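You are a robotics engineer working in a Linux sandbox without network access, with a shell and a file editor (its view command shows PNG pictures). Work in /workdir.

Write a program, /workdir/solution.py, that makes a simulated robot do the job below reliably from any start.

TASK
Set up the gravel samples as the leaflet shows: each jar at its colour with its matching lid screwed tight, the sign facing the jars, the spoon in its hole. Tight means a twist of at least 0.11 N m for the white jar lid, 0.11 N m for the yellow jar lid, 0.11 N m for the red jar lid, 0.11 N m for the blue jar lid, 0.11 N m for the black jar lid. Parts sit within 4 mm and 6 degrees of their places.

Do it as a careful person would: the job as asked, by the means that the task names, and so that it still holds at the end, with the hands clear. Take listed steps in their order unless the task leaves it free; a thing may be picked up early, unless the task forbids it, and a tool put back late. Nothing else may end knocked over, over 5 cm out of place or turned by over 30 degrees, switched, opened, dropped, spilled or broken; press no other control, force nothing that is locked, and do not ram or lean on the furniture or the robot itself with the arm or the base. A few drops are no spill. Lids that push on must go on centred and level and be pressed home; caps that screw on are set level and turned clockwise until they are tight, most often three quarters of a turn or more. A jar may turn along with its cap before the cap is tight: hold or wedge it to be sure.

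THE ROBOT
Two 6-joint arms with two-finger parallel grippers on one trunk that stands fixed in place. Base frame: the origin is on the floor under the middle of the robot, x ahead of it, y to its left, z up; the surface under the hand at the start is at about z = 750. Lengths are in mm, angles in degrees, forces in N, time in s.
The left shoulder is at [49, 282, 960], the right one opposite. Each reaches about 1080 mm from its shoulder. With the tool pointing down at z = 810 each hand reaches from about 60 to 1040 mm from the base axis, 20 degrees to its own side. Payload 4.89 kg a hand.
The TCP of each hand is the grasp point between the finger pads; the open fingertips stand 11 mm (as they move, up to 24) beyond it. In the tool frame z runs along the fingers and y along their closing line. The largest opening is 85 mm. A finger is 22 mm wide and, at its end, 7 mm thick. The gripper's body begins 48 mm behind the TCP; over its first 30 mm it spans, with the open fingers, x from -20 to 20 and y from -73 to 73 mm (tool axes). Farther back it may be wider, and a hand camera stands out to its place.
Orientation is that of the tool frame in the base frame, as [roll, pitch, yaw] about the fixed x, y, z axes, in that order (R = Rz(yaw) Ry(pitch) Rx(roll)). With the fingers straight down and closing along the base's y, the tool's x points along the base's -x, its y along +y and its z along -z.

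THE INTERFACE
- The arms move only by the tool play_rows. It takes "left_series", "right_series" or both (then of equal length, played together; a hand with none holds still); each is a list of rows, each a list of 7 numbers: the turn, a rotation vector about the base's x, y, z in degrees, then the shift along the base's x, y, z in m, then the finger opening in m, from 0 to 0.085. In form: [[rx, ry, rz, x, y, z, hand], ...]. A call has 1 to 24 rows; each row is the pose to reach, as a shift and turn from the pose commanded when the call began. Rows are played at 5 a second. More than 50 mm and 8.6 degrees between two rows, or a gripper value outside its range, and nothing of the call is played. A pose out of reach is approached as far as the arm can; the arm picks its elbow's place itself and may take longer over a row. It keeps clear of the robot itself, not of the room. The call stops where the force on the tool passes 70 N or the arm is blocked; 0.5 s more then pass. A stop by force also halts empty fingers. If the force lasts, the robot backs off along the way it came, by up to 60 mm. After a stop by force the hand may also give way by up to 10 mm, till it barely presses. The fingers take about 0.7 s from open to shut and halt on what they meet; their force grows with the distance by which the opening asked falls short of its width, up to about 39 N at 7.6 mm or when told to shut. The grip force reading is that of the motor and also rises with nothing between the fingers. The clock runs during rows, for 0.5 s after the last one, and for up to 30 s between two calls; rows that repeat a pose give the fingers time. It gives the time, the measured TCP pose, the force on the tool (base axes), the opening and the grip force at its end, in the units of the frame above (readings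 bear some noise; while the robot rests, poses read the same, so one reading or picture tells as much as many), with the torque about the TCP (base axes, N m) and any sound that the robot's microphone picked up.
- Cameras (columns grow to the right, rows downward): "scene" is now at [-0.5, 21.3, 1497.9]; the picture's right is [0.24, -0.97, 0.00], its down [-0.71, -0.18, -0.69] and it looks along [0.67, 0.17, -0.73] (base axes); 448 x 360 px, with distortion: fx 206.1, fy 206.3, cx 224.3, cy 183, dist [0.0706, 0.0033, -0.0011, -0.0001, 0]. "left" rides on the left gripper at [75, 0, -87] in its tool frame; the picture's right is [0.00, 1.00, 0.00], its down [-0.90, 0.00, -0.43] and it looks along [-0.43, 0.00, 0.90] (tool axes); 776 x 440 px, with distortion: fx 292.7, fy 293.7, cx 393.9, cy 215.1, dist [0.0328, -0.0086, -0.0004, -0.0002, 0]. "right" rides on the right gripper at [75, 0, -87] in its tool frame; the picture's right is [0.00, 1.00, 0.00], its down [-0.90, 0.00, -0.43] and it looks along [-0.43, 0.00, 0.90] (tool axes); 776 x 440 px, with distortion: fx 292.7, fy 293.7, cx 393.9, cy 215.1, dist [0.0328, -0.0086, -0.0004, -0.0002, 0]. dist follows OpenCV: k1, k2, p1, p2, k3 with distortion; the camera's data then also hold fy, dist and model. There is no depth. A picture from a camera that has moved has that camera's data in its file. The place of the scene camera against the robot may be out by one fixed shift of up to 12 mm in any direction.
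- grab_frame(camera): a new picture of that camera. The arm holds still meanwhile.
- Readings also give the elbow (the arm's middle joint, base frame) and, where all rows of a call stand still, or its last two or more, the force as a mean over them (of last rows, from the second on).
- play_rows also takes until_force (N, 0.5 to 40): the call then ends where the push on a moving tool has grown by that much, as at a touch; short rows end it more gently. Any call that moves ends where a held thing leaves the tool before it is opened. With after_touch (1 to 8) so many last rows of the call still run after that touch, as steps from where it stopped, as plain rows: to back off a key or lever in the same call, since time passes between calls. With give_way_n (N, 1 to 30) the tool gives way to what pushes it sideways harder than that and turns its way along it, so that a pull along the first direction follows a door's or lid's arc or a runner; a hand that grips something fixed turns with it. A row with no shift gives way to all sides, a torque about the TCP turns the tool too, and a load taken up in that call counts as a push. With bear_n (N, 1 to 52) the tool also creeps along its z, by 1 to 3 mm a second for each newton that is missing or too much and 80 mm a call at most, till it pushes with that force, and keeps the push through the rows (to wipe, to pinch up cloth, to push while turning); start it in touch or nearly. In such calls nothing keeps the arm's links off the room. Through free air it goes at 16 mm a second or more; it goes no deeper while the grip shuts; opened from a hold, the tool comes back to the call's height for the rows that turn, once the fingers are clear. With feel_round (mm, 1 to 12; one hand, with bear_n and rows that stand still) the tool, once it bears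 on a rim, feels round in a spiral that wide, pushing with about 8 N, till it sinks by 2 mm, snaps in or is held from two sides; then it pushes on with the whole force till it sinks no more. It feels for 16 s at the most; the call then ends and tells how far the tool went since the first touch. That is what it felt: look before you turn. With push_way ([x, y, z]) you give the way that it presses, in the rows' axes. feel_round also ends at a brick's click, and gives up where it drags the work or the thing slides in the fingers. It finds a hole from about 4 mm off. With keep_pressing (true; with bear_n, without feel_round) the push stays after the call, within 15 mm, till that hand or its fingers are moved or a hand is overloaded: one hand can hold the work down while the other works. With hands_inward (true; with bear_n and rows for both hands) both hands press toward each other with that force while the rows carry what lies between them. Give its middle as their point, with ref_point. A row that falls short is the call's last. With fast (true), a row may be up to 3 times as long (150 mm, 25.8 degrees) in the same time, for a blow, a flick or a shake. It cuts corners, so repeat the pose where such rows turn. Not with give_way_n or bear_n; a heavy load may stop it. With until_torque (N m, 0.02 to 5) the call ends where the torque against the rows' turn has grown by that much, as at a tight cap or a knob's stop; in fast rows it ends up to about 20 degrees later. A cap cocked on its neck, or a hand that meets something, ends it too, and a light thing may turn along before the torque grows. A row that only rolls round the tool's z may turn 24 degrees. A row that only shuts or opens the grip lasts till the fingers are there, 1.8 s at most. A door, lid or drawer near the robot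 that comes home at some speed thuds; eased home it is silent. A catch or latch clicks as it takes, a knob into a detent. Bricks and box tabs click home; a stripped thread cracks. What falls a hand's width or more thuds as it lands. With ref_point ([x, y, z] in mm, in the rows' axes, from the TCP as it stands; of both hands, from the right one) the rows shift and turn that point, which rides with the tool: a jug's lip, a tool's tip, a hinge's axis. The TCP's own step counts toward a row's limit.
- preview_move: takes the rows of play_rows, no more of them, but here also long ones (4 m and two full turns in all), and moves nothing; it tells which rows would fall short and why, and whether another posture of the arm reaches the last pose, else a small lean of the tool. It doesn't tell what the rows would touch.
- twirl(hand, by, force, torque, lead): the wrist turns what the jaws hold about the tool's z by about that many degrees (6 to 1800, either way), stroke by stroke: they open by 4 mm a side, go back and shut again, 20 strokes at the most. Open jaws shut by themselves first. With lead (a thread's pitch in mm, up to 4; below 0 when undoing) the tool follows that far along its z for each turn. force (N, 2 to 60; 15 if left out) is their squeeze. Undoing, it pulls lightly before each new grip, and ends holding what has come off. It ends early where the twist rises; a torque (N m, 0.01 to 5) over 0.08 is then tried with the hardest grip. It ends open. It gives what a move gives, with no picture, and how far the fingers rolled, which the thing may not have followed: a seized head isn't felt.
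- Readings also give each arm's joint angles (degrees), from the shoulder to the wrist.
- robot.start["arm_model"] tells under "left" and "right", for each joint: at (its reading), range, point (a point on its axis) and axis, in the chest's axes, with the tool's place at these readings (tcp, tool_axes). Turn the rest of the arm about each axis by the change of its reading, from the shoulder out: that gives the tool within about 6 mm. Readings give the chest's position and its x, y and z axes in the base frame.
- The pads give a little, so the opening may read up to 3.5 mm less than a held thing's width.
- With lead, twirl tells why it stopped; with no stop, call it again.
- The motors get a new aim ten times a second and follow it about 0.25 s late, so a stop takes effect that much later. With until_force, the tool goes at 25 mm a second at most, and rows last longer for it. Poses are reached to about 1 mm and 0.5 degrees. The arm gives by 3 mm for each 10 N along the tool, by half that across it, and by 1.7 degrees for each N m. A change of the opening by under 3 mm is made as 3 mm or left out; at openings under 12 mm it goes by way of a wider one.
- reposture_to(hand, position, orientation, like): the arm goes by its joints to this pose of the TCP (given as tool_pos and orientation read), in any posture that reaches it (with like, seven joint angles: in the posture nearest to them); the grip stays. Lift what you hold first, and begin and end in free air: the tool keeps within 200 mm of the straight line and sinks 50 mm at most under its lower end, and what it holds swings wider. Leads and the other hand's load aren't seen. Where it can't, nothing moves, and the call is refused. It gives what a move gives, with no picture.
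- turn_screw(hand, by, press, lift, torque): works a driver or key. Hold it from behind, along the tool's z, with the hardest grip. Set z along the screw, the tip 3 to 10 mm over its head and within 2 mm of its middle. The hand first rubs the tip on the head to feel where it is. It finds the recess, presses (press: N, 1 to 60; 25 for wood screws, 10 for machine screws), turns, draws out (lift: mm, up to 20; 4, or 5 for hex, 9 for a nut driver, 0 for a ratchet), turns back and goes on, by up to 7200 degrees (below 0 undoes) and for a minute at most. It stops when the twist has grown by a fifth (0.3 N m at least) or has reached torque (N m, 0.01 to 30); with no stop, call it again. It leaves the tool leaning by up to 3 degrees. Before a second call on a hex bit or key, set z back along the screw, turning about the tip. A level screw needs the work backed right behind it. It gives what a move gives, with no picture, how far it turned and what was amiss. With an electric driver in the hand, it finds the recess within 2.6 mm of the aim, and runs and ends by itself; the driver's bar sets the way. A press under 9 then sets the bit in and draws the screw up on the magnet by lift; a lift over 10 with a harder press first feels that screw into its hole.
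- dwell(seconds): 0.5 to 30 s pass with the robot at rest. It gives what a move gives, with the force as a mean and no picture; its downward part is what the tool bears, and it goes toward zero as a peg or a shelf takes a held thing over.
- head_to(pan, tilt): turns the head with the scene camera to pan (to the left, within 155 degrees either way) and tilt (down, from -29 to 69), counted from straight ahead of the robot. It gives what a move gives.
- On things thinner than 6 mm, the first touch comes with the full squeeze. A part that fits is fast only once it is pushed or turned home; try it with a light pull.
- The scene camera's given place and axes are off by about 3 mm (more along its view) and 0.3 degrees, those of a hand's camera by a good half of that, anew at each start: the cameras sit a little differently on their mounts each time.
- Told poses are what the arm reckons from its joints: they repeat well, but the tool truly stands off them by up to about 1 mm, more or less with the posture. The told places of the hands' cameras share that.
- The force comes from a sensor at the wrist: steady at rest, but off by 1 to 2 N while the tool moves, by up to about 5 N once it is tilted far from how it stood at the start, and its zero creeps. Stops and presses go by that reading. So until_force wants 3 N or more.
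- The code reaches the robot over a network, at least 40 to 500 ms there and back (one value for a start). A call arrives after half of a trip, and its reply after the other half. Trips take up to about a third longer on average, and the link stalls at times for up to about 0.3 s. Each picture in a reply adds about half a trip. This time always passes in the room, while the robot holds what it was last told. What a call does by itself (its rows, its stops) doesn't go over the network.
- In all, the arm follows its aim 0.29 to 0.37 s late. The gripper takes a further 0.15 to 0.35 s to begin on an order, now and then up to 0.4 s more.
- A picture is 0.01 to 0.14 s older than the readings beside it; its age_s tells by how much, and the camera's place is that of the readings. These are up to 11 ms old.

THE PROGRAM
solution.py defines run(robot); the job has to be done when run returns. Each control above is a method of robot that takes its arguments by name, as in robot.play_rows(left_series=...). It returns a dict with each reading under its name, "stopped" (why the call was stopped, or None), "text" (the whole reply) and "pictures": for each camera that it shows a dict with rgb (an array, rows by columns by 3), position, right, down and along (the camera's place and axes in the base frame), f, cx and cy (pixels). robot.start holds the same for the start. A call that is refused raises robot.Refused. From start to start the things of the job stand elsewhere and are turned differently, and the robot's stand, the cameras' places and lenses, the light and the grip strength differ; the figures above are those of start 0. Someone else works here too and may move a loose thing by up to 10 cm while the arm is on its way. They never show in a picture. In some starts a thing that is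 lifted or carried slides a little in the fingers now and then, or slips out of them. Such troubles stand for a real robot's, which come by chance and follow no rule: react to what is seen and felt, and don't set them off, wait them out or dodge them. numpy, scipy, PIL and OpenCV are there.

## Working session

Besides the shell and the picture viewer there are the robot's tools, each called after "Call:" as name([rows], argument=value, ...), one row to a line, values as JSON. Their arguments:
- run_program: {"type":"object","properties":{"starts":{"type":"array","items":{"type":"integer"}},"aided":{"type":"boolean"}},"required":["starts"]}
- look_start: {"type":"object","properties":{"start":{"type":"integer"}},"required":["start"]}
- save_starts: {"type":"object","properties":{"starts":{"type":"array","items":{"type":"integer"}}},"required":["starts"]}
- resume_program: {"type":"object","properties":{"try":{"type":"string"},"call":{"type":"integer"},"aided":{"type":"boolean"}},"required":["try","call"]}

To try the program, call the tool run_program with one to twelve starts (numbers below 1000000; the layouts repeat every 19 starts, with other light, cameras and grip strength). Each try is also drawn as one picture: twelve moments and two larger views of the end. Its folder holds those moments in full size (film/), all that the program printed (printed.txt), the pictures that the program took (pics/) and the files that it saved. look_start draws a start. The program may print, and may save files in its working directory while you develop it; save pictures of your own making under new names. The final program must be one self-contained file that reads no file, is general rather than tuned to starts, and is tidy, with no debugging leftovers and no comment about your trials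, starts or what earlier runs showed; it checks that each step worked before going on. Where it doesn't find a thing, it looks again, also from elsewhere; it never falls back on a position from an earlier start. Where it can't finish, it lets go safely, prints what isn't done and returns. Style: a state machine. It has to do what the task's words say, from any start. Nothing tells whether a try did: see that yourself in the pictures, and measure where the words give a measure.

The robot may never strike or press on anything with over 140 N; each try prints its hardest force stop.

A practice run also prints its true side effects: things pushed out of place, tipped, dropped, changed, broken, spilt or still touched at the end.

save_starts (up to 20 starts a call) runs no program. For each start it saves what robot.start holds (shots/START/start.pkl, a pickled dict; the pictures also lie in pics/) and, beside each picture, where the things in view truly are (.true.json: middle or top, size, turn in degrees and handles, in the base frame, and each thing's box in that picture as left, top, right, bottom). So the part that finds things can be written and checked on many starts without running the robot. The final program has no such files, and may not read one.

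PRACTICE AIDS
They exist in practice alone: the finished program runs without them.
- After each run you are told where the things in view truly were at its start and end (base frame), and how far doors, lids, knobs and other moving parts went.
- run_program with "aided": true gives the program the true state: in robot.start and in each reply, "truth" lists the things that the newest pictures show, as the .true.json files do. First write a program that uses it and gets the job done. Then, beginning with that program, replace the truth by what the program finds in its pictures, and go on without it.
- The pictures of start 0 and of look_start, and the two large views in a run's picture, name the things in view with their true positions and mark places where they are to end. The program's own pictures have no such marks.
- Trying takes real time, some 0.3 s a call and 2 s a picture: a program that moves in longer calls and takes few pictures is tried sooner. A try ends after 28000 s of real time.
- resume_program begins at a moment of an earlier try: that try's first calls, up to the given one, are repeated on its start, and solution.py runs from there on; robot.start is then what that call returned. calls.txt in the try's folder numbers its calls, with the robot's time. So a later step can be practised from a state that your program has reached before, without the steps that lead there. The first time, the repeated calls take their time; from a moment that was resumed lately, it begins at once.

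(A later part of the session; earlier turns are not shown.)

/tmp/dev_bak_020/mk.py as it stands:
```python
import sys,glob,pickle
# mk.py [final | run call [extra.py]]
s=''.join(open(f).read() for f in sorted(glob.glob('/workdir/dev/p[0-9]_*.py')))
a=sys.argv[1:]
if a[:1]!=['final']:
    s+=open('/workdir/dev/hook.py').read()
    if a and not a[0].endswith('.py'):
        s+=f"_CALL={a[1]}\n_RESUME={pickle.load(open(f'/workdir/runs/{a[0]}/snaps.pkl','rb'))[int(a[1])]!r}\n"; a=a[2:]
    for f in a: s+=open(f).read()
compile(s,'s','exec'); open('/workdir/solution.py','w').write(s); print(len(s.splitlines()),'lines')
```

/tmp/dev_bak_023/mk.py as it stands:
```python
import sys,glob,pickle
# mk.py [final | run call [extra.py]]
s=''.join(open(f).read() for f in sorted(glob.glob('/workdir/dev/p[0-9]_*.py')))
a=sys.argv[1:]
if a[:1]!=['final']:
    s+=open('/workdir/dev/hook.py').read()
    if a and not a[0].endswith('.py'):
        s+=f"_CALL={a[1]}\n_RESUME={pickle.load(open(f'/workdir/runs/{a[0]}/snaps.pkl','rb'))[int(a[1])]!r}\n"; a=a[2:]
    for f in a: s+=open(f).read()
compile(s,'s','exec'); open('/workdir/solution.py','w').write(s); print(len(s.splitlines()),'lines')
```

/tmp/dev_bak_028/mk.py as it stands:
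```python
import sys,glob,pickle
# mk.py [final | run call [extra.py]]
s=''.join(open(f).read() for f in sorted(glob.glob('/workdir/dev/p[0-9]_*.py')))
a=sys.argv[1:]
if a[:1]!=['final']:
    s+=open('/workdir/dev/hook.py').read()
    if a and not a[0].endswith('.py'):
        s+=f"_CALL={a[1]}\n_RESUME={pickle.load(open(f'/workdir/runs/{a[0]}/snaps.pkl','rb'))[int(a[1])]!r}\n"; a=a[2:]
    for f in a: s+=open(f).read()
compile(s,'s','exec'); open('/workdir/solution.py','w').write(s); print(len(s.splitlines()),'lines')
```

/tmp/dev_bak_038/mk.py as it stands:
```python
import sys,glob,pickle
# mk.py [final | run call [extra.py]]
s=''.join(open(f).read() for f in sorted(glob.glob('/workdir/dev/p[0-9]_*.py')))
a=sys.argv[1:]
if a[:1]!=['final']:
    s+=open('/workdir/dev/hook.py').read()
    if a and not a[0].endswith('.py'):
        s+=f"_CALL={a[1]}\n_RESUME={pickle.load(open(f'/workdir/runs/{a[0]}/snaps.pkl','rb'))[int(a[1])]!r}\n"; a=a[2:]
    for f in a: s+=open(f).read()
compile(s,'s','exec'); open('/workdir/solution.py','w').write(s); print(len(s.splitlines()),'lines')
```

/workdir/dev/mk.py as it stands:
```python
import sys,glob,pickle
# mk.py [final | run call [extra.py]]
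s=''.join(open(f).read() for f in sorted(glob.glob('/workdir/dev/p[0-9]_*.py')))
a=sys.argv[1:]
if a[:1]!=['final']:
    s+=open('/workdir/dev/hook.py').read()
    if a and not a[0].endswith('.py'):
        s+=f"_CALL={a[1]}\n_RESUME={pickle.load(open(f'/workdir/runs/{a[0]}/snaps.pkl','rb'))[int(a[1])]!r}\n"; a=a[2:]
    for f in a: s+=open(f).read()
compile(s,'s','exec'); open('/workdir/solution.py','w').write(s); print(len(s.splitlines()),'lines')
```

```bash
cd /workdir && python3 dev/mk.py final && wc solution.py && sed -n 1,420p solution.py
```

```text
1473 lines
 1473  8193 67974 solution.py
"""Set up the gravel sample stand: jars, lids, sign and spoon, in the leaflet's order.

Lengths are in mm, angles in degrees, forces in N and torques in N m, all in the base frame.
"""
import copy

import cv2
import numpy as np
from scipy.optimize import least_squares
from scipy.spatial.distance import cdist
from scipy.spatial.transform import Rotation

COLOURS = ("white", "yellow", "red", "blue", "black")
TABLE_Z = 750.0
TRAY_HALF, TRAY_Z, RIM_Z = 110.0, TABLE_Z + 4.0, TABLE_Z + 12.0

# The stand's x runs from the white well to the black one, its y from the marks to the slot.
STAND_HALF = np.array([125.0, 44.0])
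STAND_Z, WELL_Z = TABLE_Z + 28.0, TABLE_Z + 8.0
WELLS = {colour: np.array([48.0 * (i - 2), -6.0]) for i, colour in enumerate(COLOURS)}
WELL_R = 20.0
MARK_Y, MARK_HALF = -36.0, np.array([17.0, 6.0])
SLOT, SLOT_HALF = np.array([0.0, 32.0]), np.array([81.5, 2.3])
HOLE, HOLE_R = np.array([108.0, 32.0]), 6.75

TRAVEL_Z = TABLE_Z + 168.0  # an empty hand clears the sign from this height on
GIVE = 0.33  # mm that the arm gives along the tool for each newton

X, Y, UP = np.eye(3)
CAMERA = np.array([75.0, 0.0, -87.0])
SQUARE = np.array([[-1, -1], [1, -1], [1, 1], [-1, 1]])


# ---------------------------------------------------------------- geometry

def turn(vector):
    return Rotation.from_rotvec(vector, degrees=True).as_matrix()


def yawed(angle):
    return turn([0.0, 0.0, angle])


def wrap(angle):
    return (angle + 180.0) % 360.0 - 180.0


def unit(v):
    return v / np.maximum(np.linalg.norm(v, axis=-1, keepdims=True), 1e-9)


def at(xy, z):
    """Points with the x and y of xy, at height z."""
    xy = np.asarray(xy, float)
    return np.stack(np.broadcast_arrays(xy[..., 0], xy[..., 1], z), -1)


def apart(a, b):
    """Level distance between points."""
    return np.linalg.norm(np.asarray(a)[..., :2] - np.asarray(b)[..., :2], axis=-1)


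def place(frame, xy, z):
    """Base points of what lies at xy in a level frame (x, y, yaw)."""
    return at(np.asarray(xy)[..., :2] @ yawed(frame[2])[:2, :2].T + frame[:2], z)


def local(frame, points):
    return (np.asarray(points)[..., :2] - frame[:2]) @ yawed(frame[2])[:2, :2]


def outside(frame, half, points):
    """Level distance of points from a rectangle; negative within it."""
    d = np.abs(local(frame, points)) - half
    return np.linalg.norm(np.maximum(d, 0), axis=-1) + np.minimum(d.max(-1), 0)


def grid(centre, half, step):
    half = np.broadcast_to(half, 2)
    axes = [c + np.arange(-h, h + step / 2, step) for c, h in zip(centre, half)]
    return np.stack(np.meshgrid(*axes, indexing="ij"), -1)


def tool(yaw, lean=0.0):
    """Fingers down with the camera looking along yaw, then leant that way about the closing line."""
    return yawed(yaw) @ turn([0.0, -lean, 0.0]) @ np.diag([-1.0, 1.0, -1.0])


def heading(axes):
    """The yaw of a tool or of a part, told by its y."""
    return np.degrees(np.arctan2(-axes[0, 1], axes[1, 1]))


def rotvec(axes):
    return Rotation.from_matrix(axes).as_rotvec(degrees=True)


def tilt(axes):
    return np.degrees(np.arccos(np.clip(axes[2, 2], -1, 1)))


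def lattice(xs, ys, zs):
    return np.stack(np.meshgrid(xs, ys, zs), -1).reshape(-1, 3).astype(float)


def rings(radius, heights, count=12):
    angles = np.linspace(0, 2 * np.pi, count, endpoint=False)
    return np.vstack([at(radius * np.column_stack([np.cos(angles), np.sin(angles)]), z)
                      for z in heights])


class Pose:
    """A place and three axes; a @ b is the pose or the points b, given in a, in a's parent."""

    def __init__(self, point, axes=np.eye(3)):
        self.point, self.axes = np.array(point, float), np.array(axes, float)

    def __matmul__(self, other):
        if isinstance(other, Pose):
            return Pose(self @ other.point, self.axes @ other.axes)
        return np.asarray(other) @ self.axes.T + self.point

    def inverse(self):
        return Pose(-self.point @ self.axes, self.axes.T)

    def shifted(self, by):
        return Pose(self.point + by, self.axes)

    def at_height(self, z):
        return Pose(at(self.point, z), self.axes)


def gripper_boxes(opening):
    """The hand as boxes in the tool frame: pads, links, knuckles, and last the body and camera."""
    y = opening / 2
    tip = np.sqrt(57.0 ** 2 - (y - 5.0) ** 2) - 32.3  # the fingers swing on 57 mm links
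    finger = np.array([[[-11, 11], [y, y + 12], [tip - 38, tip]],
                       [[-16, 16], [y, y + 29], [-45, tip - 37]]])
    knuckle = 58 + 0.36 * y
    return np.vstack([finger, np.sort(finger * [[1], [-1], [1]]),
                      [[[-21, 21], [-knuckle, knuckle], [-83, -45]],
                       [[-50, 95], [-40, 40], [-240, -83]]]])


def clearance(pose, opening, points):
    """How far the hand in that pose stays from the points."""
    boxes = gripper_boxes(opening)
    p = (pose.inverse() @ points)[:, None]
    d = np.maximum(boxes[..., 0] - p, p - boxes[..., 1])
    return np.min(np.linalg.norm(np.maximum(d, 0), axis=-1) + np.minimum(d.max(-1), 0), initial=99)


# ---------------------------------------------------------------- pictures

class View:
    """A hand camera's picture, with its mount error and colour cast taken out."""

    def __init__(self, picture, mount, gain):
        self.picture = picture
        self.told = np.array([picture["right"], picture["down"], picture["along"]], float).T
        self.remount(mount)
        rgb = np.asarray(picture["rgb"], np.float32)
        self.rgb = cv2.GaussianBlur(rgb, (0, 0), 0.7) * np.float32(gain)
        self.clear = np.pad(np.ones(np.subtract(rgb.shape[:2], 6), np.float32), 3)

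    def remount(self, mount):
        self.eye = np.asarray(self.picture["position"]) + self.told @ mount[:3]
        self.axes = self.told @ turn(mount[3:])
        self.slop = 1.0 if mount.any() else 2.5  # pixels by which an edge may miss

    def project(self, points):
        p = self.picture
        points = (points - self.eye) @ self.axes
        depth = np.maximum(points[..., 2], 1.0)
        x, y = points[..., 0] / depth, points[..., 1] / depth
        k1, k2, p1, p2, k3 = p.get("dist", np.zeros(5))
        r2 = np.minimum(x * x + y * y, 3.0)
        k = 1 + r2 * (k1 + r2 * (k2 + r2 * k3)) + np.clip(2 * (p1 * y + p2 * x), -0.1, 0.1)
        return np.stack([p["f"] * (x * k + p2 * r2) + p["cx"],
                         p.get("fy", p["f"]) * (y * k + p1 * r2) + p["cy"]], -1)

    def without(self, solids):
        """The same view, blind where it shows these convex solids."""
        view = copy.copy(self)
        view.clear = self.clear.copy()
        for points in solids:
            if ((points - self.eye) @ self.axes[:, 2]).min() > 5:
                cv2.fillConvexPoly(view.clear, cv2.convexHull(np.int32(self.project(points) + 0.5)), 0)
        return view

    def sees(self, points):
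        ahead = (points - self.eye) @ self.axes[:, 2] > 5
        return ahead & (pick(self.clear, self.project(points)) > 0.99)

    def colours(self, points):
        return pick(self.rgb, self.project(points))


def pick(image, pixels):
    """Interpolated values of an image at pixel places of any shape."""
    count, width = pixels.size // 2, 512
    rows = np.zeros((count // width + 1, width, 2), np.float32)
    rows.reshape(-1, 2)[:count] = np.clip(pixels.reshape(-1, 2), -9, 9999)
    values = cv2.remap(image, rows, None, cv2.INTER_LINEAR)
    return values.reshape(-1, *image.shape[2:])[:count].reshape(pixels.shape[:-1] + image.shape[2:])


# An outline is an array of rows: a point, the edge's direction there, and whether it shows.

def edge(a, b, count, shows=True):
    points = np.linspace(a, b, 2 * count + 1)[1::2]
    return np.column_stack([points, np.tile(unit(b - a), (count, 1)), np.full(count, shows)])


def arc(centre, u, v, radius, angles, shows=True):
    c, s = np.cos(np.radians(angles))[:, None], np.sin(np.radians(angles))[:, None]
    return np.column_stack([centre + radius * (c * u + s * v), c * v - s * u,
                            np.broadcast_to(shows, len(angles))])


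def drum(eye, radius, low, high):
    """The near arcs and the two flanks of a cylinder about z, between two heights."""
    u = unit(at(eye, 0.0))
    v = np.array([-u[1], u[0], 0.0])
    graze = np.arccos(radius / max(np.hypot(*eye[:2]), 1.01 * radius))
    angles = np.degrees(graze) * np.linspace(-0.9, 0.9, 13)
    arcs = [arc(z * UP, u, v, radius, angles, graze > 0.7) for z in (low, high)]
    sides = [radius * (np.cos(graze) * u + side * np.sin(graze) * v) for side in (-1, 1)]
    flanks = [edge(at(s, low), at(s, high), int((high - low) / 3), graze > 0.7) for s in sides]
    return np.vstack(arcs), np.vstack(flanks)


def posed(pose, outline):
    return np.column_stack([pose @ outline[:, :3], outline[:, 3:6] @ pose.axes.T, outline[:, 6]])


def find_edges(view, outline, reach):
    """The strongest edge within reach pixels of each point: its pixel, normal and weight."""
    pixels = view.project(outline[:, :3])
    along = unit(view.project(outline[:, :3] + 0.5 * outline[:, 3:6]) - pixels)
    normal = along[:, ::-1] * [1, -1]
    steps = np.arange(-reach - 1.5, reach + 1.6, 0.5)
    line = pixels[:, None] + steps[:, None] * normal[:, None]
    profile = sum(pick(view.rgb, line + k * along[:, None]) for k in (-1.5, 0, 1.5)) / 3
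    slope = np.linalg.norm(profile[:, 4:] - profile[:, :-4], axis=-1)
    steps, rows = steps[2:-2], np.arange(len(pixels))
    best = (slope * np.exp(-0.4 * (steps / reach) ** 2))[:, 1:-1].argmax(1) + 1
    best = np.clip(best + slope[rows[:, None], best[:, None] + [-1, 0, 1]].argmax(1) - 1,
                   1, len(steps) - 2)
    a, b, c = (slope[rows, best + k] for k in (-1, 0, 1))
    offset = steps[best] + np.clip(0.25 * (c - a) / np.maximum(2 * b - a - c, 1e-6), -0.5, 0.5)
    seen = (outline[:, 6] > 0) & (pick(view.clear, line).min(1) > 0.99)
    weight = seen * (b >= np.maximum(a, c)) * np.clip((b - 2.0) / 10.0, 0, 1)
    return pixels + offset[:, None] * normal, normal, weight, seen


def misfit(view, outline, edges):
    pixels, normal, weight, _ = edges
    return ((view.project(outline[:, :3]) - pixels) * normal).sum(1) * weight


def soften(error, scale=0.6):
    """Pixel errors as residuals in which strays count for little."""
    return np.sign(error) * np.sqrt(np.log1p((error / scale) ** 2))


def matches(view, outline):
    """How many points of the outline lie on an edge, and how many are in sight."""
    edges = _, _, weight, seen = find_edges(view, outline, 3)
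    return np.sum((np.abs(misfit(view, outline, edges)) < view.slop * weight) & (weight > 0.1)), seen.sum()


def fit(views, shape, guess, spread, reaches=(5, 3, 2)):
    """Fit shape(q, eye) to the views' edges. Gives q and the share of its outline that is met."""
    guess = q = np.array(guess, float)
    for reach in reaches:
        found = [find_edges(view, shape(q, view.eye), reach) for view in views]

        def residuals(q):
            errors = [soften(misfit(v, shape(q, v.eye), e)) for v, e in zip(views, found)]
            return np.concatenate(errors + [(q - guess) / spread])

        q = least_squares(residuals, q, x_scale=spread, max_nfev=12).x
    met, seen = np.sum([matches(view, shape(q, view.eye)) for view in views], axis=0)
    return q, met / max(seen, 20)

# ---------------------------------------------------------------- seeing the stand

WOOD = np.array([175.0, 138.0, 90.0])
MARKS = np.array([[226, 224, 220], [215, 182, 55], [170, 63, 53], [62, 112, 197], [55, 55, 56]], float)


def stand_markings():
    parts = [arc(at(HOLE, 0.0), X, Y, HOLE_R, np.arange(0, 360, 30))]
    for well in WELLS.values():
        parts.append(arc(at(well, 0.0), X, Y, WELL_R, np.arange(0, 360, 20)))
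        mark = at([well[0], MARK_Y] + MARK_HALF * SQUARE, 0.0)
        parts += [edge(mark[i - 1], mark[i], 4 if i % 2 else 2) for i in range(4)]
    return np.vstack(parts)


STAND_MARKINGS = stand_markings()
STAND_RIM = np.vstack([edge(*at(STAND_HALF * SQUARE[[i - 1, i]], 0.0), 12 if i % 2 else 7)
                       for i in range(4)])
STAND_BORDER = np.vstack([STAND_RIM[:, :2], STAND_HALF * SQUARE])


def stand_pose(frame):
    return Pose(at(frame, STAND_Z), yawed(frame[2]))


def stand_shape(frame, eye):
    """The wells and marks on the stand's top, and its outer edges against the table."""
    pose = stand_pose(frame)
    rim = posed(pose, STAND_RIM)
    rim[np.cross(rim[:, 3:6], eye - rim[:, :3])[:, 2] < 0, 2] = TABLE_Z
    rim[:, 6] = np.abs(np.cross(rim[:, 3:6], eye - rim[:, :3])[:, 2] + 40) > 40
    return np.vstack([posed(pose, STAND_MARKINGS), rim])


def stand_pattern(xy):
    """The colours of the stand's top at places in its own frame."""
    image = np.tile(WOOD, xy.shape[:-1] + (1,))
    image[(np.abs(xy - SLOT) < SLOT_HALF).all(-1) | (apart(xy, HOLE) < HOLE_R)] *= 0.3
    for well, mark in zip(WELLS.values(), MARKS):
        image[apart(xy, well) < WELL_R] *= 0.5
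        image[(np.abs(xy - [well[0], MARK_Y]) < MARK_HALF).all(-1)] = mark
    return np.float32(image)


def search_stand(view, centre, half, step=4.0):
    """The stand's rough frame in an area, by its pattern at every turn."""
    area = grid(centre, half, step)
    top = view.colours(at(area, STAND_Z)) * view.sees(at(area, STAND_Z))[..., None]
    top += np.float32(np.indices(area.shape[:2]).sum(0) % 2 * 16)[..., None]  # no flat patches
    patch = grid([0, 0], 132.0, step)
    best = (-1.0, None)
    for yaw in range(-180, 180, 5):
        xy = local(np.array([0.0, 0.0, yaw]), patch)
        mask = np.uint8((np.abs(xy) < STAND_HALF - 1).all(-1))
        pattern = cv2.GaussianBlur(stand_pattern(xy), (0, 0), 0.7)
        score = np.nan_to_num(cv2.matchTemplate(top, pattern, cv2.TM_CCOEFF_NORMED, mask=mask))
        i, j = np.add(np.unravel_index(score.argmax(), score.shape), len(patch) // 2)
        if score.max() > best[0]:
            best = (score.max(), np.array([*area[i, j], yaw]))
    return best[1]


def fit_stand(view, guess):
    return fit([view], stand_shape, guess, [10.0, 10.0, 5.0], (6, 3, 2))


def calibrate(views, frames):
    """The camera's mount error that makes several views of the standing stand agree."""
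    spread = np.array([2.0, 2.0, 3.0, 0.25, 0.25, 0.25])
    play = np.array([0.2, 0.2, 0.2, 0.03, 0.03, 0.03])
    found = [find_edges(v, stand_shape(f, v.eye), 4) for v, f in zip(views, frames)]

    def residuals(q):
        errors = [q[:6] / spread]
        for view, edges, own in zip(views, found, q[9:].reshape(-1, 6)):
            view.remount(q[:6] + own)
            errors += [soften(misfit(view, stand_shape(q[6:9], view.eye), edges)), own / play]
        return np.concatenate(errors)

    q = np.concatenate([np.zeros(6), frames[-1], np.zeros(6 * len(views))])
    q = least_squares(residuals, q, x_scale="jac", max_nfev=20).x
    found = [find_edges(v, stand_shape(q[6:9], v.eye), 2) for v in views]
    q = least_squares(residuals, q, x_scale="jac", max_nfev=8).x
    for view in views:
        view.remount(q[:6])
    return q[:6], q[6:9]


def white_balance(view, frame):
    """The gain that gives the stand's wood its known colour."""
    xy = grid([0, 0], STAND_HALF - 4, 3.0)
    points = place(frame, xy[(stand_pattern(xy) == WOOD).all(-1)], STAND_Z)
    return WOOD / np.median(view.colours(points[view.sees(points)]), axis=0)


# ---------------------------------------------------------------- seeing the other things

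# Ranges of log(red / green), log(blue / green) and log(green) in a balanced picture.
TINTS = {
    "white": ((-0.09, 0.11), (-0.135, 0.08), (4.55, 9.0)),
    "yellow": ((-0.03, 0.20), (-9.0, -0.19), (4.3, 9.0)),
    "red": ((0.25, 9.0), (-0.27, 0.05), (3.6, 5.2)),
    "blue": ((-9.0, -0.08), (0.14, 9.0), (3.6, 9.0)),
    "black": ((-0.10, 0.07), (-0.07, 0.09), (0.0, 4.76)),
    "tray": ((-0.33, -0.10), (-0.22, -0.02), (4.2, 9.0)),
    "table": ((0.02, 0.32), (-0.24, 0.04), (0.0, 4.6)),
    "spoon": ((-0.28, -0.08), (-0.45, -0.21), (4.0, 9.0)),
    "fish": ((0.33, 9.0), (-9.0, -0.62), (4.0, 9.0)),
    "board": ((-9.0, -0.15), (0.0, 9.0), (3.6, 9.0)),
}


def tinted(view, points, tint):
    """1 where the points show that tint, 0 where they don't or are out of sight."""
    r, g, b = np.moveaxis(np.log(view.colours(points) + 10.0), -1, 0)
    match = view.sees(points)
    for value, (low, high) in zip((r - g, b - g, g), TINTS[tint]):
        match = match & (value > low) & (value < high)
    return np.float32(match)


def averaged(image, kernel):
    return cv2.filter2D(image, -1, np.float32(kernel) / kernel.sum(), borderType=cv2.BORDER_CONSTANT)


def search_spot(view, tint, heights, radius, area):
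    """How well an upright round thing of that tint stands out at each place of an area."""
    step = area[1, 0, 0] - area[0, 0, 0]
    patch = grid([0, 0], step * np.ceil((radius + 20) / step), step)
    r = apart(patch, [0, 0])
    ring = (r > radius + 10) & (r < radius + 20)
    layers = [cv2.blur(tinted(view, at(area, z), tint), (3, 3)) for z in np.linspace(*heights, 3)]
    solid = np.min(layers, axis=0)
    around = [averaged(solid, ring & (patch @ yawed(a)[:2, 0] > 0.7 * r)) for a in range(0, 360, 45)]
```

```bash
cd /workdir && sed -n 420,900p solution.py
```

```text
    around = [averaged(solid, ring & (patch @ yawed(a)[:2, 0] > 0.7 * r)) for a in range(0, 360, 45)]
    return averaged(solid, r < radius) - 0.5 * np.max(around, axis=0) - 0.7 * np.mean(around, axis=0)


def search_figure(view, tint, inner, outer, feet):
    """How well a figure of that tint, given by points in and round it, stands at each foot."""
    inner, outer = (tinted(view, feet[..., None, :] + points, tint).mean(-1) for points in (inner, outer))
    return inner - outer


def find_tray(view, centre, step=5.0):
    """The frame of the tray nearest the centre, and how sure it is."""
    area = grid(centre, 420.0, step)
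    green = tinted(view, at(area, RIM_Z), "tray")
    patch = grid([0, 0], 185.0, step)
    best = (-9.0, None)
    for yaw in range(-135, -45, 5):
        gap = outside(np.array([0.0, 0.0, yaw]), TRAY_HALF, patch)
        score = averaged(green, gap < 0) - averaged(green, (gap > 3) & (gap < 20))
        score = score * (score > 0.35) - apart(area, centre) / 1500
        if score.max() > best[0]:
            best = (score.max(), [*area.reshape(-1, 2)[score.argmax()], yaw])

    def shape(frame, eye):
        rim = place(frame, TRAY_HALF * SQUARE, RIM_Z)
        return np.vstack([edge(rim[i - 1], rim[i], 14)[1:-1] for i in range(4)])

    return fit([view], shape, best[1], [10.0, 10.0, 5.0], (6, 4, 2))


def find_table_edge(view, behind):
    """A frame on the table's front edge, with its x onto the table, and how sure it is."""
    ys = np.arange(-200.0, 201.0, 10.0)
    xs = np.arange(-400.0, 0.0, 2.0)
    best = (-1.0, None)
    for yaw in np.arange(-20.0, 21.0, 2.0):
        frame = np.array([*behind[:2], yaw])
        points = place(frame, np.stack(np.meshgrid(xs, ys, indexing="ij"), -1), TABLE_Z)
        seen = view.sees(points)
        share = (2 * tinted(view, points, "table") - seen).mean(1)
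        rise = np.correlate(share, np.repeat([-1.0, 1.0], 6), "same")
        score = rise - 0.5 * np.cumsum(np.maximum(share, 0))
        if score.max() > best[0]:
            best = (score.max(), [*place(frame, [xs[score.argmax()], 0.0], 0)[:2], yaw])
    if best[1] is None:
        return None, 0.0
    return fit([view], lambda q, eye: edge(*place(q, [[0, ys[0]], [0, ys[-1]]], TABLE_Z), len(ys)),
               best[1], [10.0, 0.1, 3.0])


# ---------------------------------------------------------------- the parts

class Part:
    """A thing that goes onto the stand. Its frame lies in its foot, with z up and its face to -y."""

    colour = None
    side = "right"    # the hand that fetches it
    rest = WELL_Z     # the height of its foot once it is put in
    entry = STAND_Z   # the height at which its foot meets the rim of its place
    probes = 5        # at how many spots to feel for its place before looking again
    leeway = 1.0      # how far off it still finds its way in

    def __init__(self, name, seat):
        self.name, self.seat = name, seat
        self.pose = None     # where it was last seen
        self.in_hand = None  # its pose in the tool frame, while it is held
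        self.taken_at = None  # the tool's pose when it was gripped
        self.aim = None      # where its foot is to go
        self.placed = self.tight = self.done = False
        self.tries = 0

    def nominal_hold(self, lean, along=0.0):
        """Its pose in the frame of a tool that grips it with that lean, that far off its middle."""
        return Pose([along, 0.0, self.grip_height], tool(180, lean)).inverse()

    def refine(self, views, guesses, spread):
        """The pose that fits the views best, from guesses that may be off by spread in own axes."""
        fits = []
        for guess in guesses:
            def shape(q, eye):
                pose = guess @ Pose(q[:3], turn(q[3:]))
                return posed(pose, self.outline(pose.inverse() @ eye))

            q, met = fit(views, shape, np.zeros(6), np.maximum(spread, 0.005))
            pose = guess @ Pose(q[:3], turn(q[3:]))
            fits.append((pose, met * self.trust(views, pose)))
            if fits[-1][1] > self.sure:
                break
        return max(fits, key=lambda found: found[1])

    def shows(self, views, pose):
        """The share of its coloured patch that has the right tint, were it in that pose."""
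        patch = pose @ upright(self.inner)
        right, seen = np.sum([[tinted(view, patch, self.tint), view.sees(patch)] for view in views], axis=(0, 2))
        return right / max(seen, 1)

    def trust(self, views, pose):
        """How far edges that fit this pose can be taken for the part's own."""
        return 1.0


class Round(Part):
    """A jar or a lid."""

    sure = 0.8
    loosening = (13.0,)
    standing_spread = (4, 4, 0, 0, 0, 0)
    held_spread = (2, 1, 5, 0, 0.15, 0)
    seated_spread = (0.3, 0.3, 4, 0, 0, 0)

    def __init__(self, colour):
        super().__init__(f"{colour} {type(self).__name__.lower()}", WELLS[colour])
        self.colour = self.tint = colour

    def search(self, view, area, yaw):
        return search_spot(view, self.tint, np.add(self.tinted_span, TRAY_Z), self.tinted_radius, area)

    def trust(self, views, pose):
        """A jar's band and a lid's top are plain, unlike gravel, and no tray shows through them."""
        odd = total = 0
        for view in views:
            plain = posed(pose, self.plain(pose.inverse() @ view.eye))
            _, _, weight, seen = find_edges(view, plain, 1)
            odd += np.maximum(weight, seen * tinted(view, plain[:, :3], "tray")).sum()
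            total += seen.sum()
        return min(1.1 * (1 - odd / max(total, 1)), 1.0)


class Jar(Round):
    side = "left"
    solid = rings(19.0, [0.0, 35.0, 70.0])
    tinted_span, tinted_radius = (3.0, 56.0), 17.0
    inner = [(x, z) for x in (-8, 0, 8) for z in (25, 35, 45, 55)]
    grip_height, opening, squeeze, width = 59.0, 62.0, 25.0, 37.6
    approach, probes = 45.0, 1
    holds = [(lean, 0) for lean in range(0, 31, 6)]
    grip_yaws = (180, 200, 160, 220, 240, 260, 280, 300, 320, 340, 0, 20)
    put_yaws = (180, 195, 165, 210, 150)

    def outline(self, eye):
        return np.vstack(drum(eye, 19.2, 37.3, 50.3))  # its coloured band

    def plain(self, eye):
        return np.vstack([line[2:-2] for line in np.split(drum(eye, 19.2, 43.0, 44.6)[0], 2)])


class Lid(Round):
    solid = rings(20.5, [0.0, 13.5])
    tinted_span, tinted_radius = (0.0, 13.5), 20.5
    inner = [(x, 13.5) for x in (-12, -6, 0, 6, 12)]
    grip_height, opening, squeeze, width = 24.5, 58.0, 30.0, 40.6
    approach, leeway = 35.0, 2.0
    holds = [(lean, 0) for lean in range(0, 26, 5)]
    grip_yaws = (300, 320, 280, 340, 260, 0, 240, 20, 220, 40, 200)
    put_yaws = (40, 20, 0, -20, -40)
    rest, entry = WELL_Z + 65.6, WELL_Z + 70.0

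    def outline(self, eye):
        away = -unit(at(eye, 0.0))
        far = arc(13.25 * UP, away, np.cross(UP, away), 20.35, np.linspace(-95, 95, 17))
        return np.vstack([far, *drum(eye, 20.5, 0.7, 13.25)])

    def plain(self, eye):
        return np.vstack([arc(13.5 * UP, X, Y, radius, np.arange(0, 360, 30)) for radius in (5.0, 10.0)])


def upright(xz, y=0.0):
    """Points of the plane at y, from their x and z."""
    return at(xz, y)[..., [0, 2, 1]]


def oval(centre, half_x, half_z, angles, shows):
    return arc(np.asarray(centre), half_x * X, half_z * UP, 1.0, np.asarray(angles), shows)


class Flat(Part):
    """The sign or the spoon: it stands in a holder and has a face."""

    sure = 0.65
    loosening = (3.5, 12.0)  # it comes to rest between the fingers before they leave it
    standing_spread = (4, 4, 0, 3, 0.5, 3)
    held_spread = (3, 0.5, 5, 0.5, 3, 0.3)
    seated_spread = (1, 0.3, 4, 3, 1, 0.3)
    approach = 48.0
    grip_yaws = put_yaws = (0,)

    def search(self, view, area, yaw):
        inner, outer = (upright(points) @ yawed(yaw).T for points in (self.inner, self.outer))
        return search_figure(view, self.tint, inner, outer, at(area, TRAY_Z))


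class Sign(Flat):
    solid = lattice(np.linspace(-80, 80, 11), [-1.5, 1.5], [0.0, 60.0, 90.0, 125.0])
    grip_height, opening, squeeze, width = 114.0, 32.0, 0.0, 2.8
    holds = [(0, 0), (10, 0), (20, 0), (30, 0), (30, 20), (35, 40), (40, 60)]
    righting = (11.0, 6.0, 2.0, 5.5, 25.0)  # the play between the fingers, step by step
    tint = "fish"
    inner = [(-28, 59), (-20, 56), (-10, 54), (-10, 62), (-10, 69), (-4, 74), (0, 56), (6, 62),
             (18, 62), (25, 69), (25, 54)]
    outer = [(-37, 62), (-26, 74), (-26, 49), (-10, 45), (10, 53), (10, 70), (32, 62), (-10, 82)]

    def outline(self, eye):
        face = eye[1] < -0.25 * np.linalg.norm(eye)
        rim = upright([(-80, 0), (80, 0), (80, 125), (-80, 125)], -1.5)
        tail = upright([(9.5, 61.5), (31.25, 76.5), (24, 61.5), (31.25, 46.5)], -1.5)
        parts = [oval((-10.5, -1.5, 61.5), 21.25, 11.0, np.r_[30, 45, 105:340:15], face)]
        for i in range(4):
            parts += [edge(rim[i - 1], rim[i], 12, face), edge(tail[i - 1], tail[i], 5, face)[1:-1]]
        for y in (-1.5, 1.5):  # seen edge-on, its near end shows as a strip
            parts.append(edge(*upright([(80, 0), (80, 125)], y), 12, abs(eye[1]) < 8 and eye[0] > 80))
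        return np.vstack(parts)

    def overhang(self, view, pose):
        """How far along y its blue top edge reaches out from that pose, as seen from above."""
        offsets = np.arange(-13.0, 13.1, 0.25)
        lines = lattice(np.linspace(-50, 70, 25), offsets, [125.0]).reshape(len(offsets), -1, 3)
        return max(offsets[tinted(view, pose @ lines, "board").mean(1) > 0.6], key=abs, default=0.0)


class Spoon(Flat):
    solid = np.vstack([rings(6.0, [0.0, 40.0], 6), lattice([-13.5, 13.5], [-4.5, 4.5], [75.0, 103.0])])
    grip_height, opening, squeeze, width = 97.0, 36.0, 0.0, 8.8
    holds = [(lean, 0) for lean in range(0, 41, 10)]
    tint = "spoon"
    inner = [(x, z) for x in (-3, 3) for z in (25, 40, 55)] + [(x, z) for x in (-8, 0, 8) for z in (80, 92)]
    outer = [(x, z) for x in (-11, 11) for z in (25, 40, 55)] + [(-19, 86), (19, 86), (0, 110)]

    def outline(self, eye):
        face = abs(eye[1]) > 0.5 * np.linalg.norm(eye - 86 * UP)
        return np.vstack([drum(eye, 6.0, 8.0, 54.0)[1], self.end(eye),
                          oval((0.0, -3.0, 85.7), 13.5, 17.3, np.arange(-50, 231, 14), face)])

    def end(self, eye):
        """The end of its handle, which only shows while it is held."""
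        near = unit(at(eye, 0.0))
        return arc(0.5 * UP, near, np.cross(UP, near), 5.85, np.arange(-45, 46, 15), self.in_hand is not None)

    def trust(self, views, pose):
        """The flanks fit at any height, so the end has to be met too."""
        ends = [posed(pose, self.end(pose.inverse() @ view.eye)) for view in views]
        met, seen = np.sum([matches(view, end) for view, end in zip(views, ends)], axis=0)
        return min(0.4 + met / seen, 1.0) if seen else 1.0


def scatter(pose):
    """Guesses round a rough pose."""
    shifts = sorted(at(grid([0, 0], 12.0, 4.0), 0.0).reshape(-1, 3), key=np.linalg.norm)
    return [pose.shifted(shift) for shift in shifts[:37]]


def slips(tool_pose, in_hand):
    """Guesses for a part that has slid or swung between the fingers."""
    ways = [(0, drop, 0) for drop in range(-16, 37, 4)] + [(4, 2, 0), (-4, 2, 0)]
    ways += [(0, drop, side * swing) for drop in (2, 10, 18) for swing in (4, 8, 13) for side in (-1, 1)]
    return [(tool_pose @ Pose([x, 0, 0], turn(swing * Y)) @ in_hand).shifted(-drop * UP)
            for x, drop, swing in sorted(ways, key=lambda way: np.abs(way) @ [2, 1, 6])]

# ---------------------------------------------------------------- the hands

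GIRTHS = np.tile([100, 100, 85, 65, 60, 60, 40], 10)  # the room that a skeleton's points need


class Trouble(Exception):
    """A step didn't work out."""


class Hand:
    """One arm with its gripper and camera."""

    def __init__(self, robot, side):
        self.robot, self.side, self.reply = robot, side, robot.start
        self.sign = 1.0 if side == "left" else -1.0
        self.opening = min(self.read("grip_width"), 85.0)
        self.mount, self.gain = np.zeros(6), np.ones(3)
        self.bias = 0.0  # how far along y its camera sees the middle between the fingers
        self.other = None
        model = robot.start["arm_model"][side]
        chest = Pose(robot.start["chest position"], np.transpose(robot.start["chest axes"]))
        joints, across = np.array(model["point"]), np.array(model["axis"][1])
        along = np.array(model["tool_axes"][2])
        self.base = chest @ joints[0]
        self.length = (model["tcp"] - joints[5]) @ along
        wrist = model["tcp"] - self.length * along
        self.offset = (wrist - joints[0]) @ across
        links = np.diff([*joints[[1, 3, 4]], wrist], axis=0)
        self.upper, self.fore, self.wrist = np.linalg.norm(np.cross(links, across), axis=1)

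    def read(self, name):
        return self.reply[f"{self.side}_{name}"]

    @property
    def laden(self):
        return self.read("grip_width") > self.opening + 1.4

    @property
    def pose(self):
        axes = Rotation.from_euler("xyz", self.read("orientation"), degrees=True).as_matrix()
        return Pose(self.read("tool_pos"), axes)

    def bearing(self, pose):
        """The way that the arm points when the tool has that pose, and the wrist from the base."""
        wrist = pose.point - self.length * pose.axes[:, 2] - self.base
        aside = np.arcsin(np.clip(self.offset / apart(wrist, [0, 0]), -1, 1))
        return np.degrees(np.arctan2(wrist[..., 1], wrist[..., 0]) - aside), wrist

    def stretch(self, pose):
        """How far out and up from the base the forearm ends when the tool has that pose."""
        angle, wrist = self.bearing(pose)
        c, s, z = np.cos(np.radians(angle)), np.sin(np.radians(angle)), pose.axes[:, 2]
        lean = np.arctan2(z[0] * c + z[1] * s, -z[2])
        return (wrist[..., 0] * c + wrist[..., 1] * s - self.wrist * np.cos(lean),
                wrist[..., 2] - self.wrist * np.sin(lean))

    def slack(self, pose):
        """How much farther the arm could stretch in that pose."""
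        return self.upper + self.fore - np.hypot(*self.stretch(pose))

    def skeleton(self, pose):
        """Points along the arm, from the shoulder to the camera, when the tool has that pose."""
        (angle, wrist), (out, up) = self.bearing(pose), self.stretch(pose)
        reach = np.hypot(out, up)
        bend = np.clip((self.upper ** 2 + reach ** 2 - self.fore ** 2) / (2 * self.upper * reach), -1, 1)
        elbow = turn(-np.degrees(np.arctan2(up, out) + np.arccos(bend)) * Y) @ X * self.upper
        end, aside = np.array([out, 0.0, up]), self.offset * Y
        joints = np.array([aside, elbow + aside, elbow, end, end + aside]) @ yawed(angle).T + self.base
        joints = np.vstack([joints, wrist + self.base, pose.point, pose @ CAMERA])
        return np.linspace(joints[:-1], joints[1:], 10).reshape(-1, 3)

    def gap(self, poses, other_pose):
        """The least spare room between this arm in any of the poses and the other arm."""
        other = self.other.skeleton(other_pose)
        return min((cdist(self.skeleton(p), other) - GIRTHS - GIRTHS[:, None]).min() for p in poses)

    def roll(self, pose):
        """The last joint's angle in that pose."""
        return wrap(heading(pose.axes) - self.bearing(pose)[0])

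    def within_reach(self, pose, slack=10):
        while self.slack(pose) < slack and apart(pose.point, self.base) > 500:
            pose = pose.shifted(3.0 * unit(at(self.base - pose.point, 0.0)))
        return pose

    def play(self, rows, strict=True, **options):
        """Play rows of turn, shift and opening. Tells whether they ran to their end."""
        series = [[float(v) for v in (*spin, *np.divide(shift, 1000), opening / 1000)]
                  for spin, shift, opening in rows]
        self.reply = self.robot.play_rows(**{f"{self.side}_series": series}, **options)
        self.opening = rows[-1][2]
        if self.reply["stopped"] and strict and not options:
            raise Trouble(f"the {self.side} hand was stopped: {self.reply['stopped']}")
        return not self.reply["stopped"]

    def between(self, a, b, step):
        """Poses from a to b that keep the last joint within its range."""
        swing = self.bearing(b)[0] + self.roll(b) - self.bearing(a)[0] - self.roll(a)
        lean = rotvec(yawed(-swing) @ b.axes @ a.axes.T)
        count = max(np.linalg.norm(b.point - a.point) / step, np.linalg.norm(lean + swing * UP) / 8)
        return [Pose(a.point + f * (b.point - a.point), yawed(f * swing) @ turn(f * lean) @ a.axes)
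                for f in np.linspace(0, 1, int(count) + 2)[1:]]

    def move(self, *goals, opening=None, step=45.0, **options):
        """Go through the goals. With until_force, tells whether the way was free."""
        opening = self.opening if opening is None else opening
        path = [self.pose]
        for goal in goals:
            path += self.between(path[-1], goal, step) + ([] if options else [goal])
        for first in range(0, len(path) - 1, 22):
            start = path[first]
            rows = [(rotvec(p.axes @ start.axes.T), p.point - start.point, opening)
                    for p in path[first + 1:first + 23]]
            if not self.play(rows, **options):
                return False
        miss = self.pose.inverse() @ path[-1]
        if np.linalg.norm(miss.point) > 6 or np.linalg.norm(rotvec(miss.axes)) > 3:
            raise Trouble(f"the {self.side} hand falls short of its aim")
        return True

    def way_to(self, goal, over=TRAVEL_Z):
        """Up, across and down to the goal."""
        low = [pose for pose in (self.pose, goal) if pose.point[2] < over - 3]
        return [*(self.within_reach(pose.at_height(over), 2) for pose in low), goal]

    def travel(self, goal, over=TRAVEL_Z, **options):
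        """Go to the goal; an idle other hand makes way first."""
        if self.gap(self.between(self.pose, goal, 60.0), self.other.pose) < 5 and not self.other.laden:
            self.other.park()
        self.move(*self.way_to(goal, over), **options)

    def rise(self, by):
        """Straight up, and nearer to the robot where the arm can't reach that high."""
        self.move(*(self.within_reach(self.pose.shifted(part * by * UP), 2) for part in (0.5, 1)), step=20.0)

    def nudge(self, shift):
        self.play([(np.zeros(3), shift, self.opening)] * 2, strict=False)

    def settle(self, aim, tip=(0.0, 0.0, 0.0)):
        """Bring a point of the tool frame level over the aim, by what the joints read."""
        for _ in range(3):
            error = at(aim - self.pose @ tip, 0.0)
            if np.linalg.norm(error) > 0.5:
                self.nudge(0.8 * error)

    def grip(self, opening):
        """Drive the fingers to an opening. Gives the width at which they come to rest."""
        self.play([(np.zeros(3), np.zeros(3), opening)] * 3)
        return self.read("grip_width")

    def touch_down(self, most):
        """Sink gently, by that much at most. Tells whether the hand met something."""
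        return not self.move(self.pose.shifted(-most * UP), step=2.0, until_force=4)

    def feel_in(self):
        """Feel round on a rim till the held part sinks in."""
        self.play([(np.zeros(3), np.zeros(3), self.opening)] * 3, bear_n=8, feel_round=4)

    def press(self, force):
        self.play([(np.zeros(3), np.zeros(3), self.opening)] * 8, bear_n=force, push_way=[0, 0, -1])

    def twist(self, angle, press, **options):
        """Turn clockwise while pressing down. Gives the torque at the end."""
        angles = [0.0, 0.0, *np.linspace(0, angle, 15)]
        self.play([(-a * UP, np.zeros(3), self.opening) for a in angles], bear_n=press, **options)
        return self.read("moment")[2]

    def unload(self, keep=0.0):
        """Rise till the hand presses down with no more than keep."""
        press = self.read("force")[2] - keep
        if press > 2:
            self.nudge(GIVE * min(press, 70.0) * UP)

    def solids(self):
        boxes = gripper_boxes(np.clip(self.read("grip_width"), 0, 85)) + [-1, 1]
        return [self.pose @ lattice(*box) for box in boxes]

    def look(self):
        picture = self.robot.grab_frame(camera=self.side)["pictures"][self.side]
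        return View(picture, self.mount, self.gain).without(self.solids()[:-1])

    def vantage(self, point, distance, yaw, lean):
        """A pose from which the camera has the point at that distance, well clear of the fingers."""
        axes = tool(yaw, lean)
        pose = Pose(point - distance * tool(yaw, lean + 15)[:, 2] - axes @ CAMERA, axes)
        return self.within_reach(pose.at_height(max(pose.point[2], TRAVEL_Z)))

    def look_at(self, point, distance, yaw, lean=0.0):
        self.travel(self.vantage(point, distance, yaw, lean), opening=85.0)
        return self.look()

    def park(self):
        self.move(*self.way_to(Pose(at(self.base + 480 * X, TRAVEL_Z + 85), tool(0))), opening=85.0)


# ---------------------------------------------------------------- the job

CARRY_Z = WELL_Z + 88.0   # a foot at this height clears the jars and their lids
STAND_GRIP = np.array([0.0, -6.0, 3.0])  # from the middle of its top: a finger in two wells each
TIGHT_Z = WELL_Z + 59.5   # the foot of a lid that is screwed home
TIGHT_TORQUE = 0.135      # the 0.11 asked for, and a margin for the sensor
TIP = 23.5                # how far the shut fingertips stand beyond the TCP
LID_HEIGHT = 13.5
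STROKE, LAST_STROKE = 255.0, 55.0
MOST_OVERHANG = 7.5       # of the sign's top; its middle is then nearly 3 mm off
MOST_TRIES = 8
SPIRAL = [(0, 0), (1.2, 0), (-1.2, 0), (0, 1), (0, -1), (2.4, 0), (-2.4, 0),
          (1, 1.8), (-1, -1.8), (-1, 1.8), (1, -1.8)]


class Job:
    """The state machine. Each state does one step, checks it and gives the next state."""

    def __init__(self, robot):
        self.robot = robot
        self.hands = {side: Hand(robot, side) for side in ("left", "right")}
        self.hands["left"].other, self.hands["right"].other = self.hands["right"], self.hands["left"]
        self.jars = {colour: Jar(colour) for colour in reversed(COLOURS)}
        self.sign = Sign("sign", SLOT)
        self.parts = [*self.jars.values(), *map(Lid, COLOURS), self.sign, Spoon("spoon", HOLE)]
        self.part = self.stand = self.table = None
        self.trays = {}
        self.tries = 0
```

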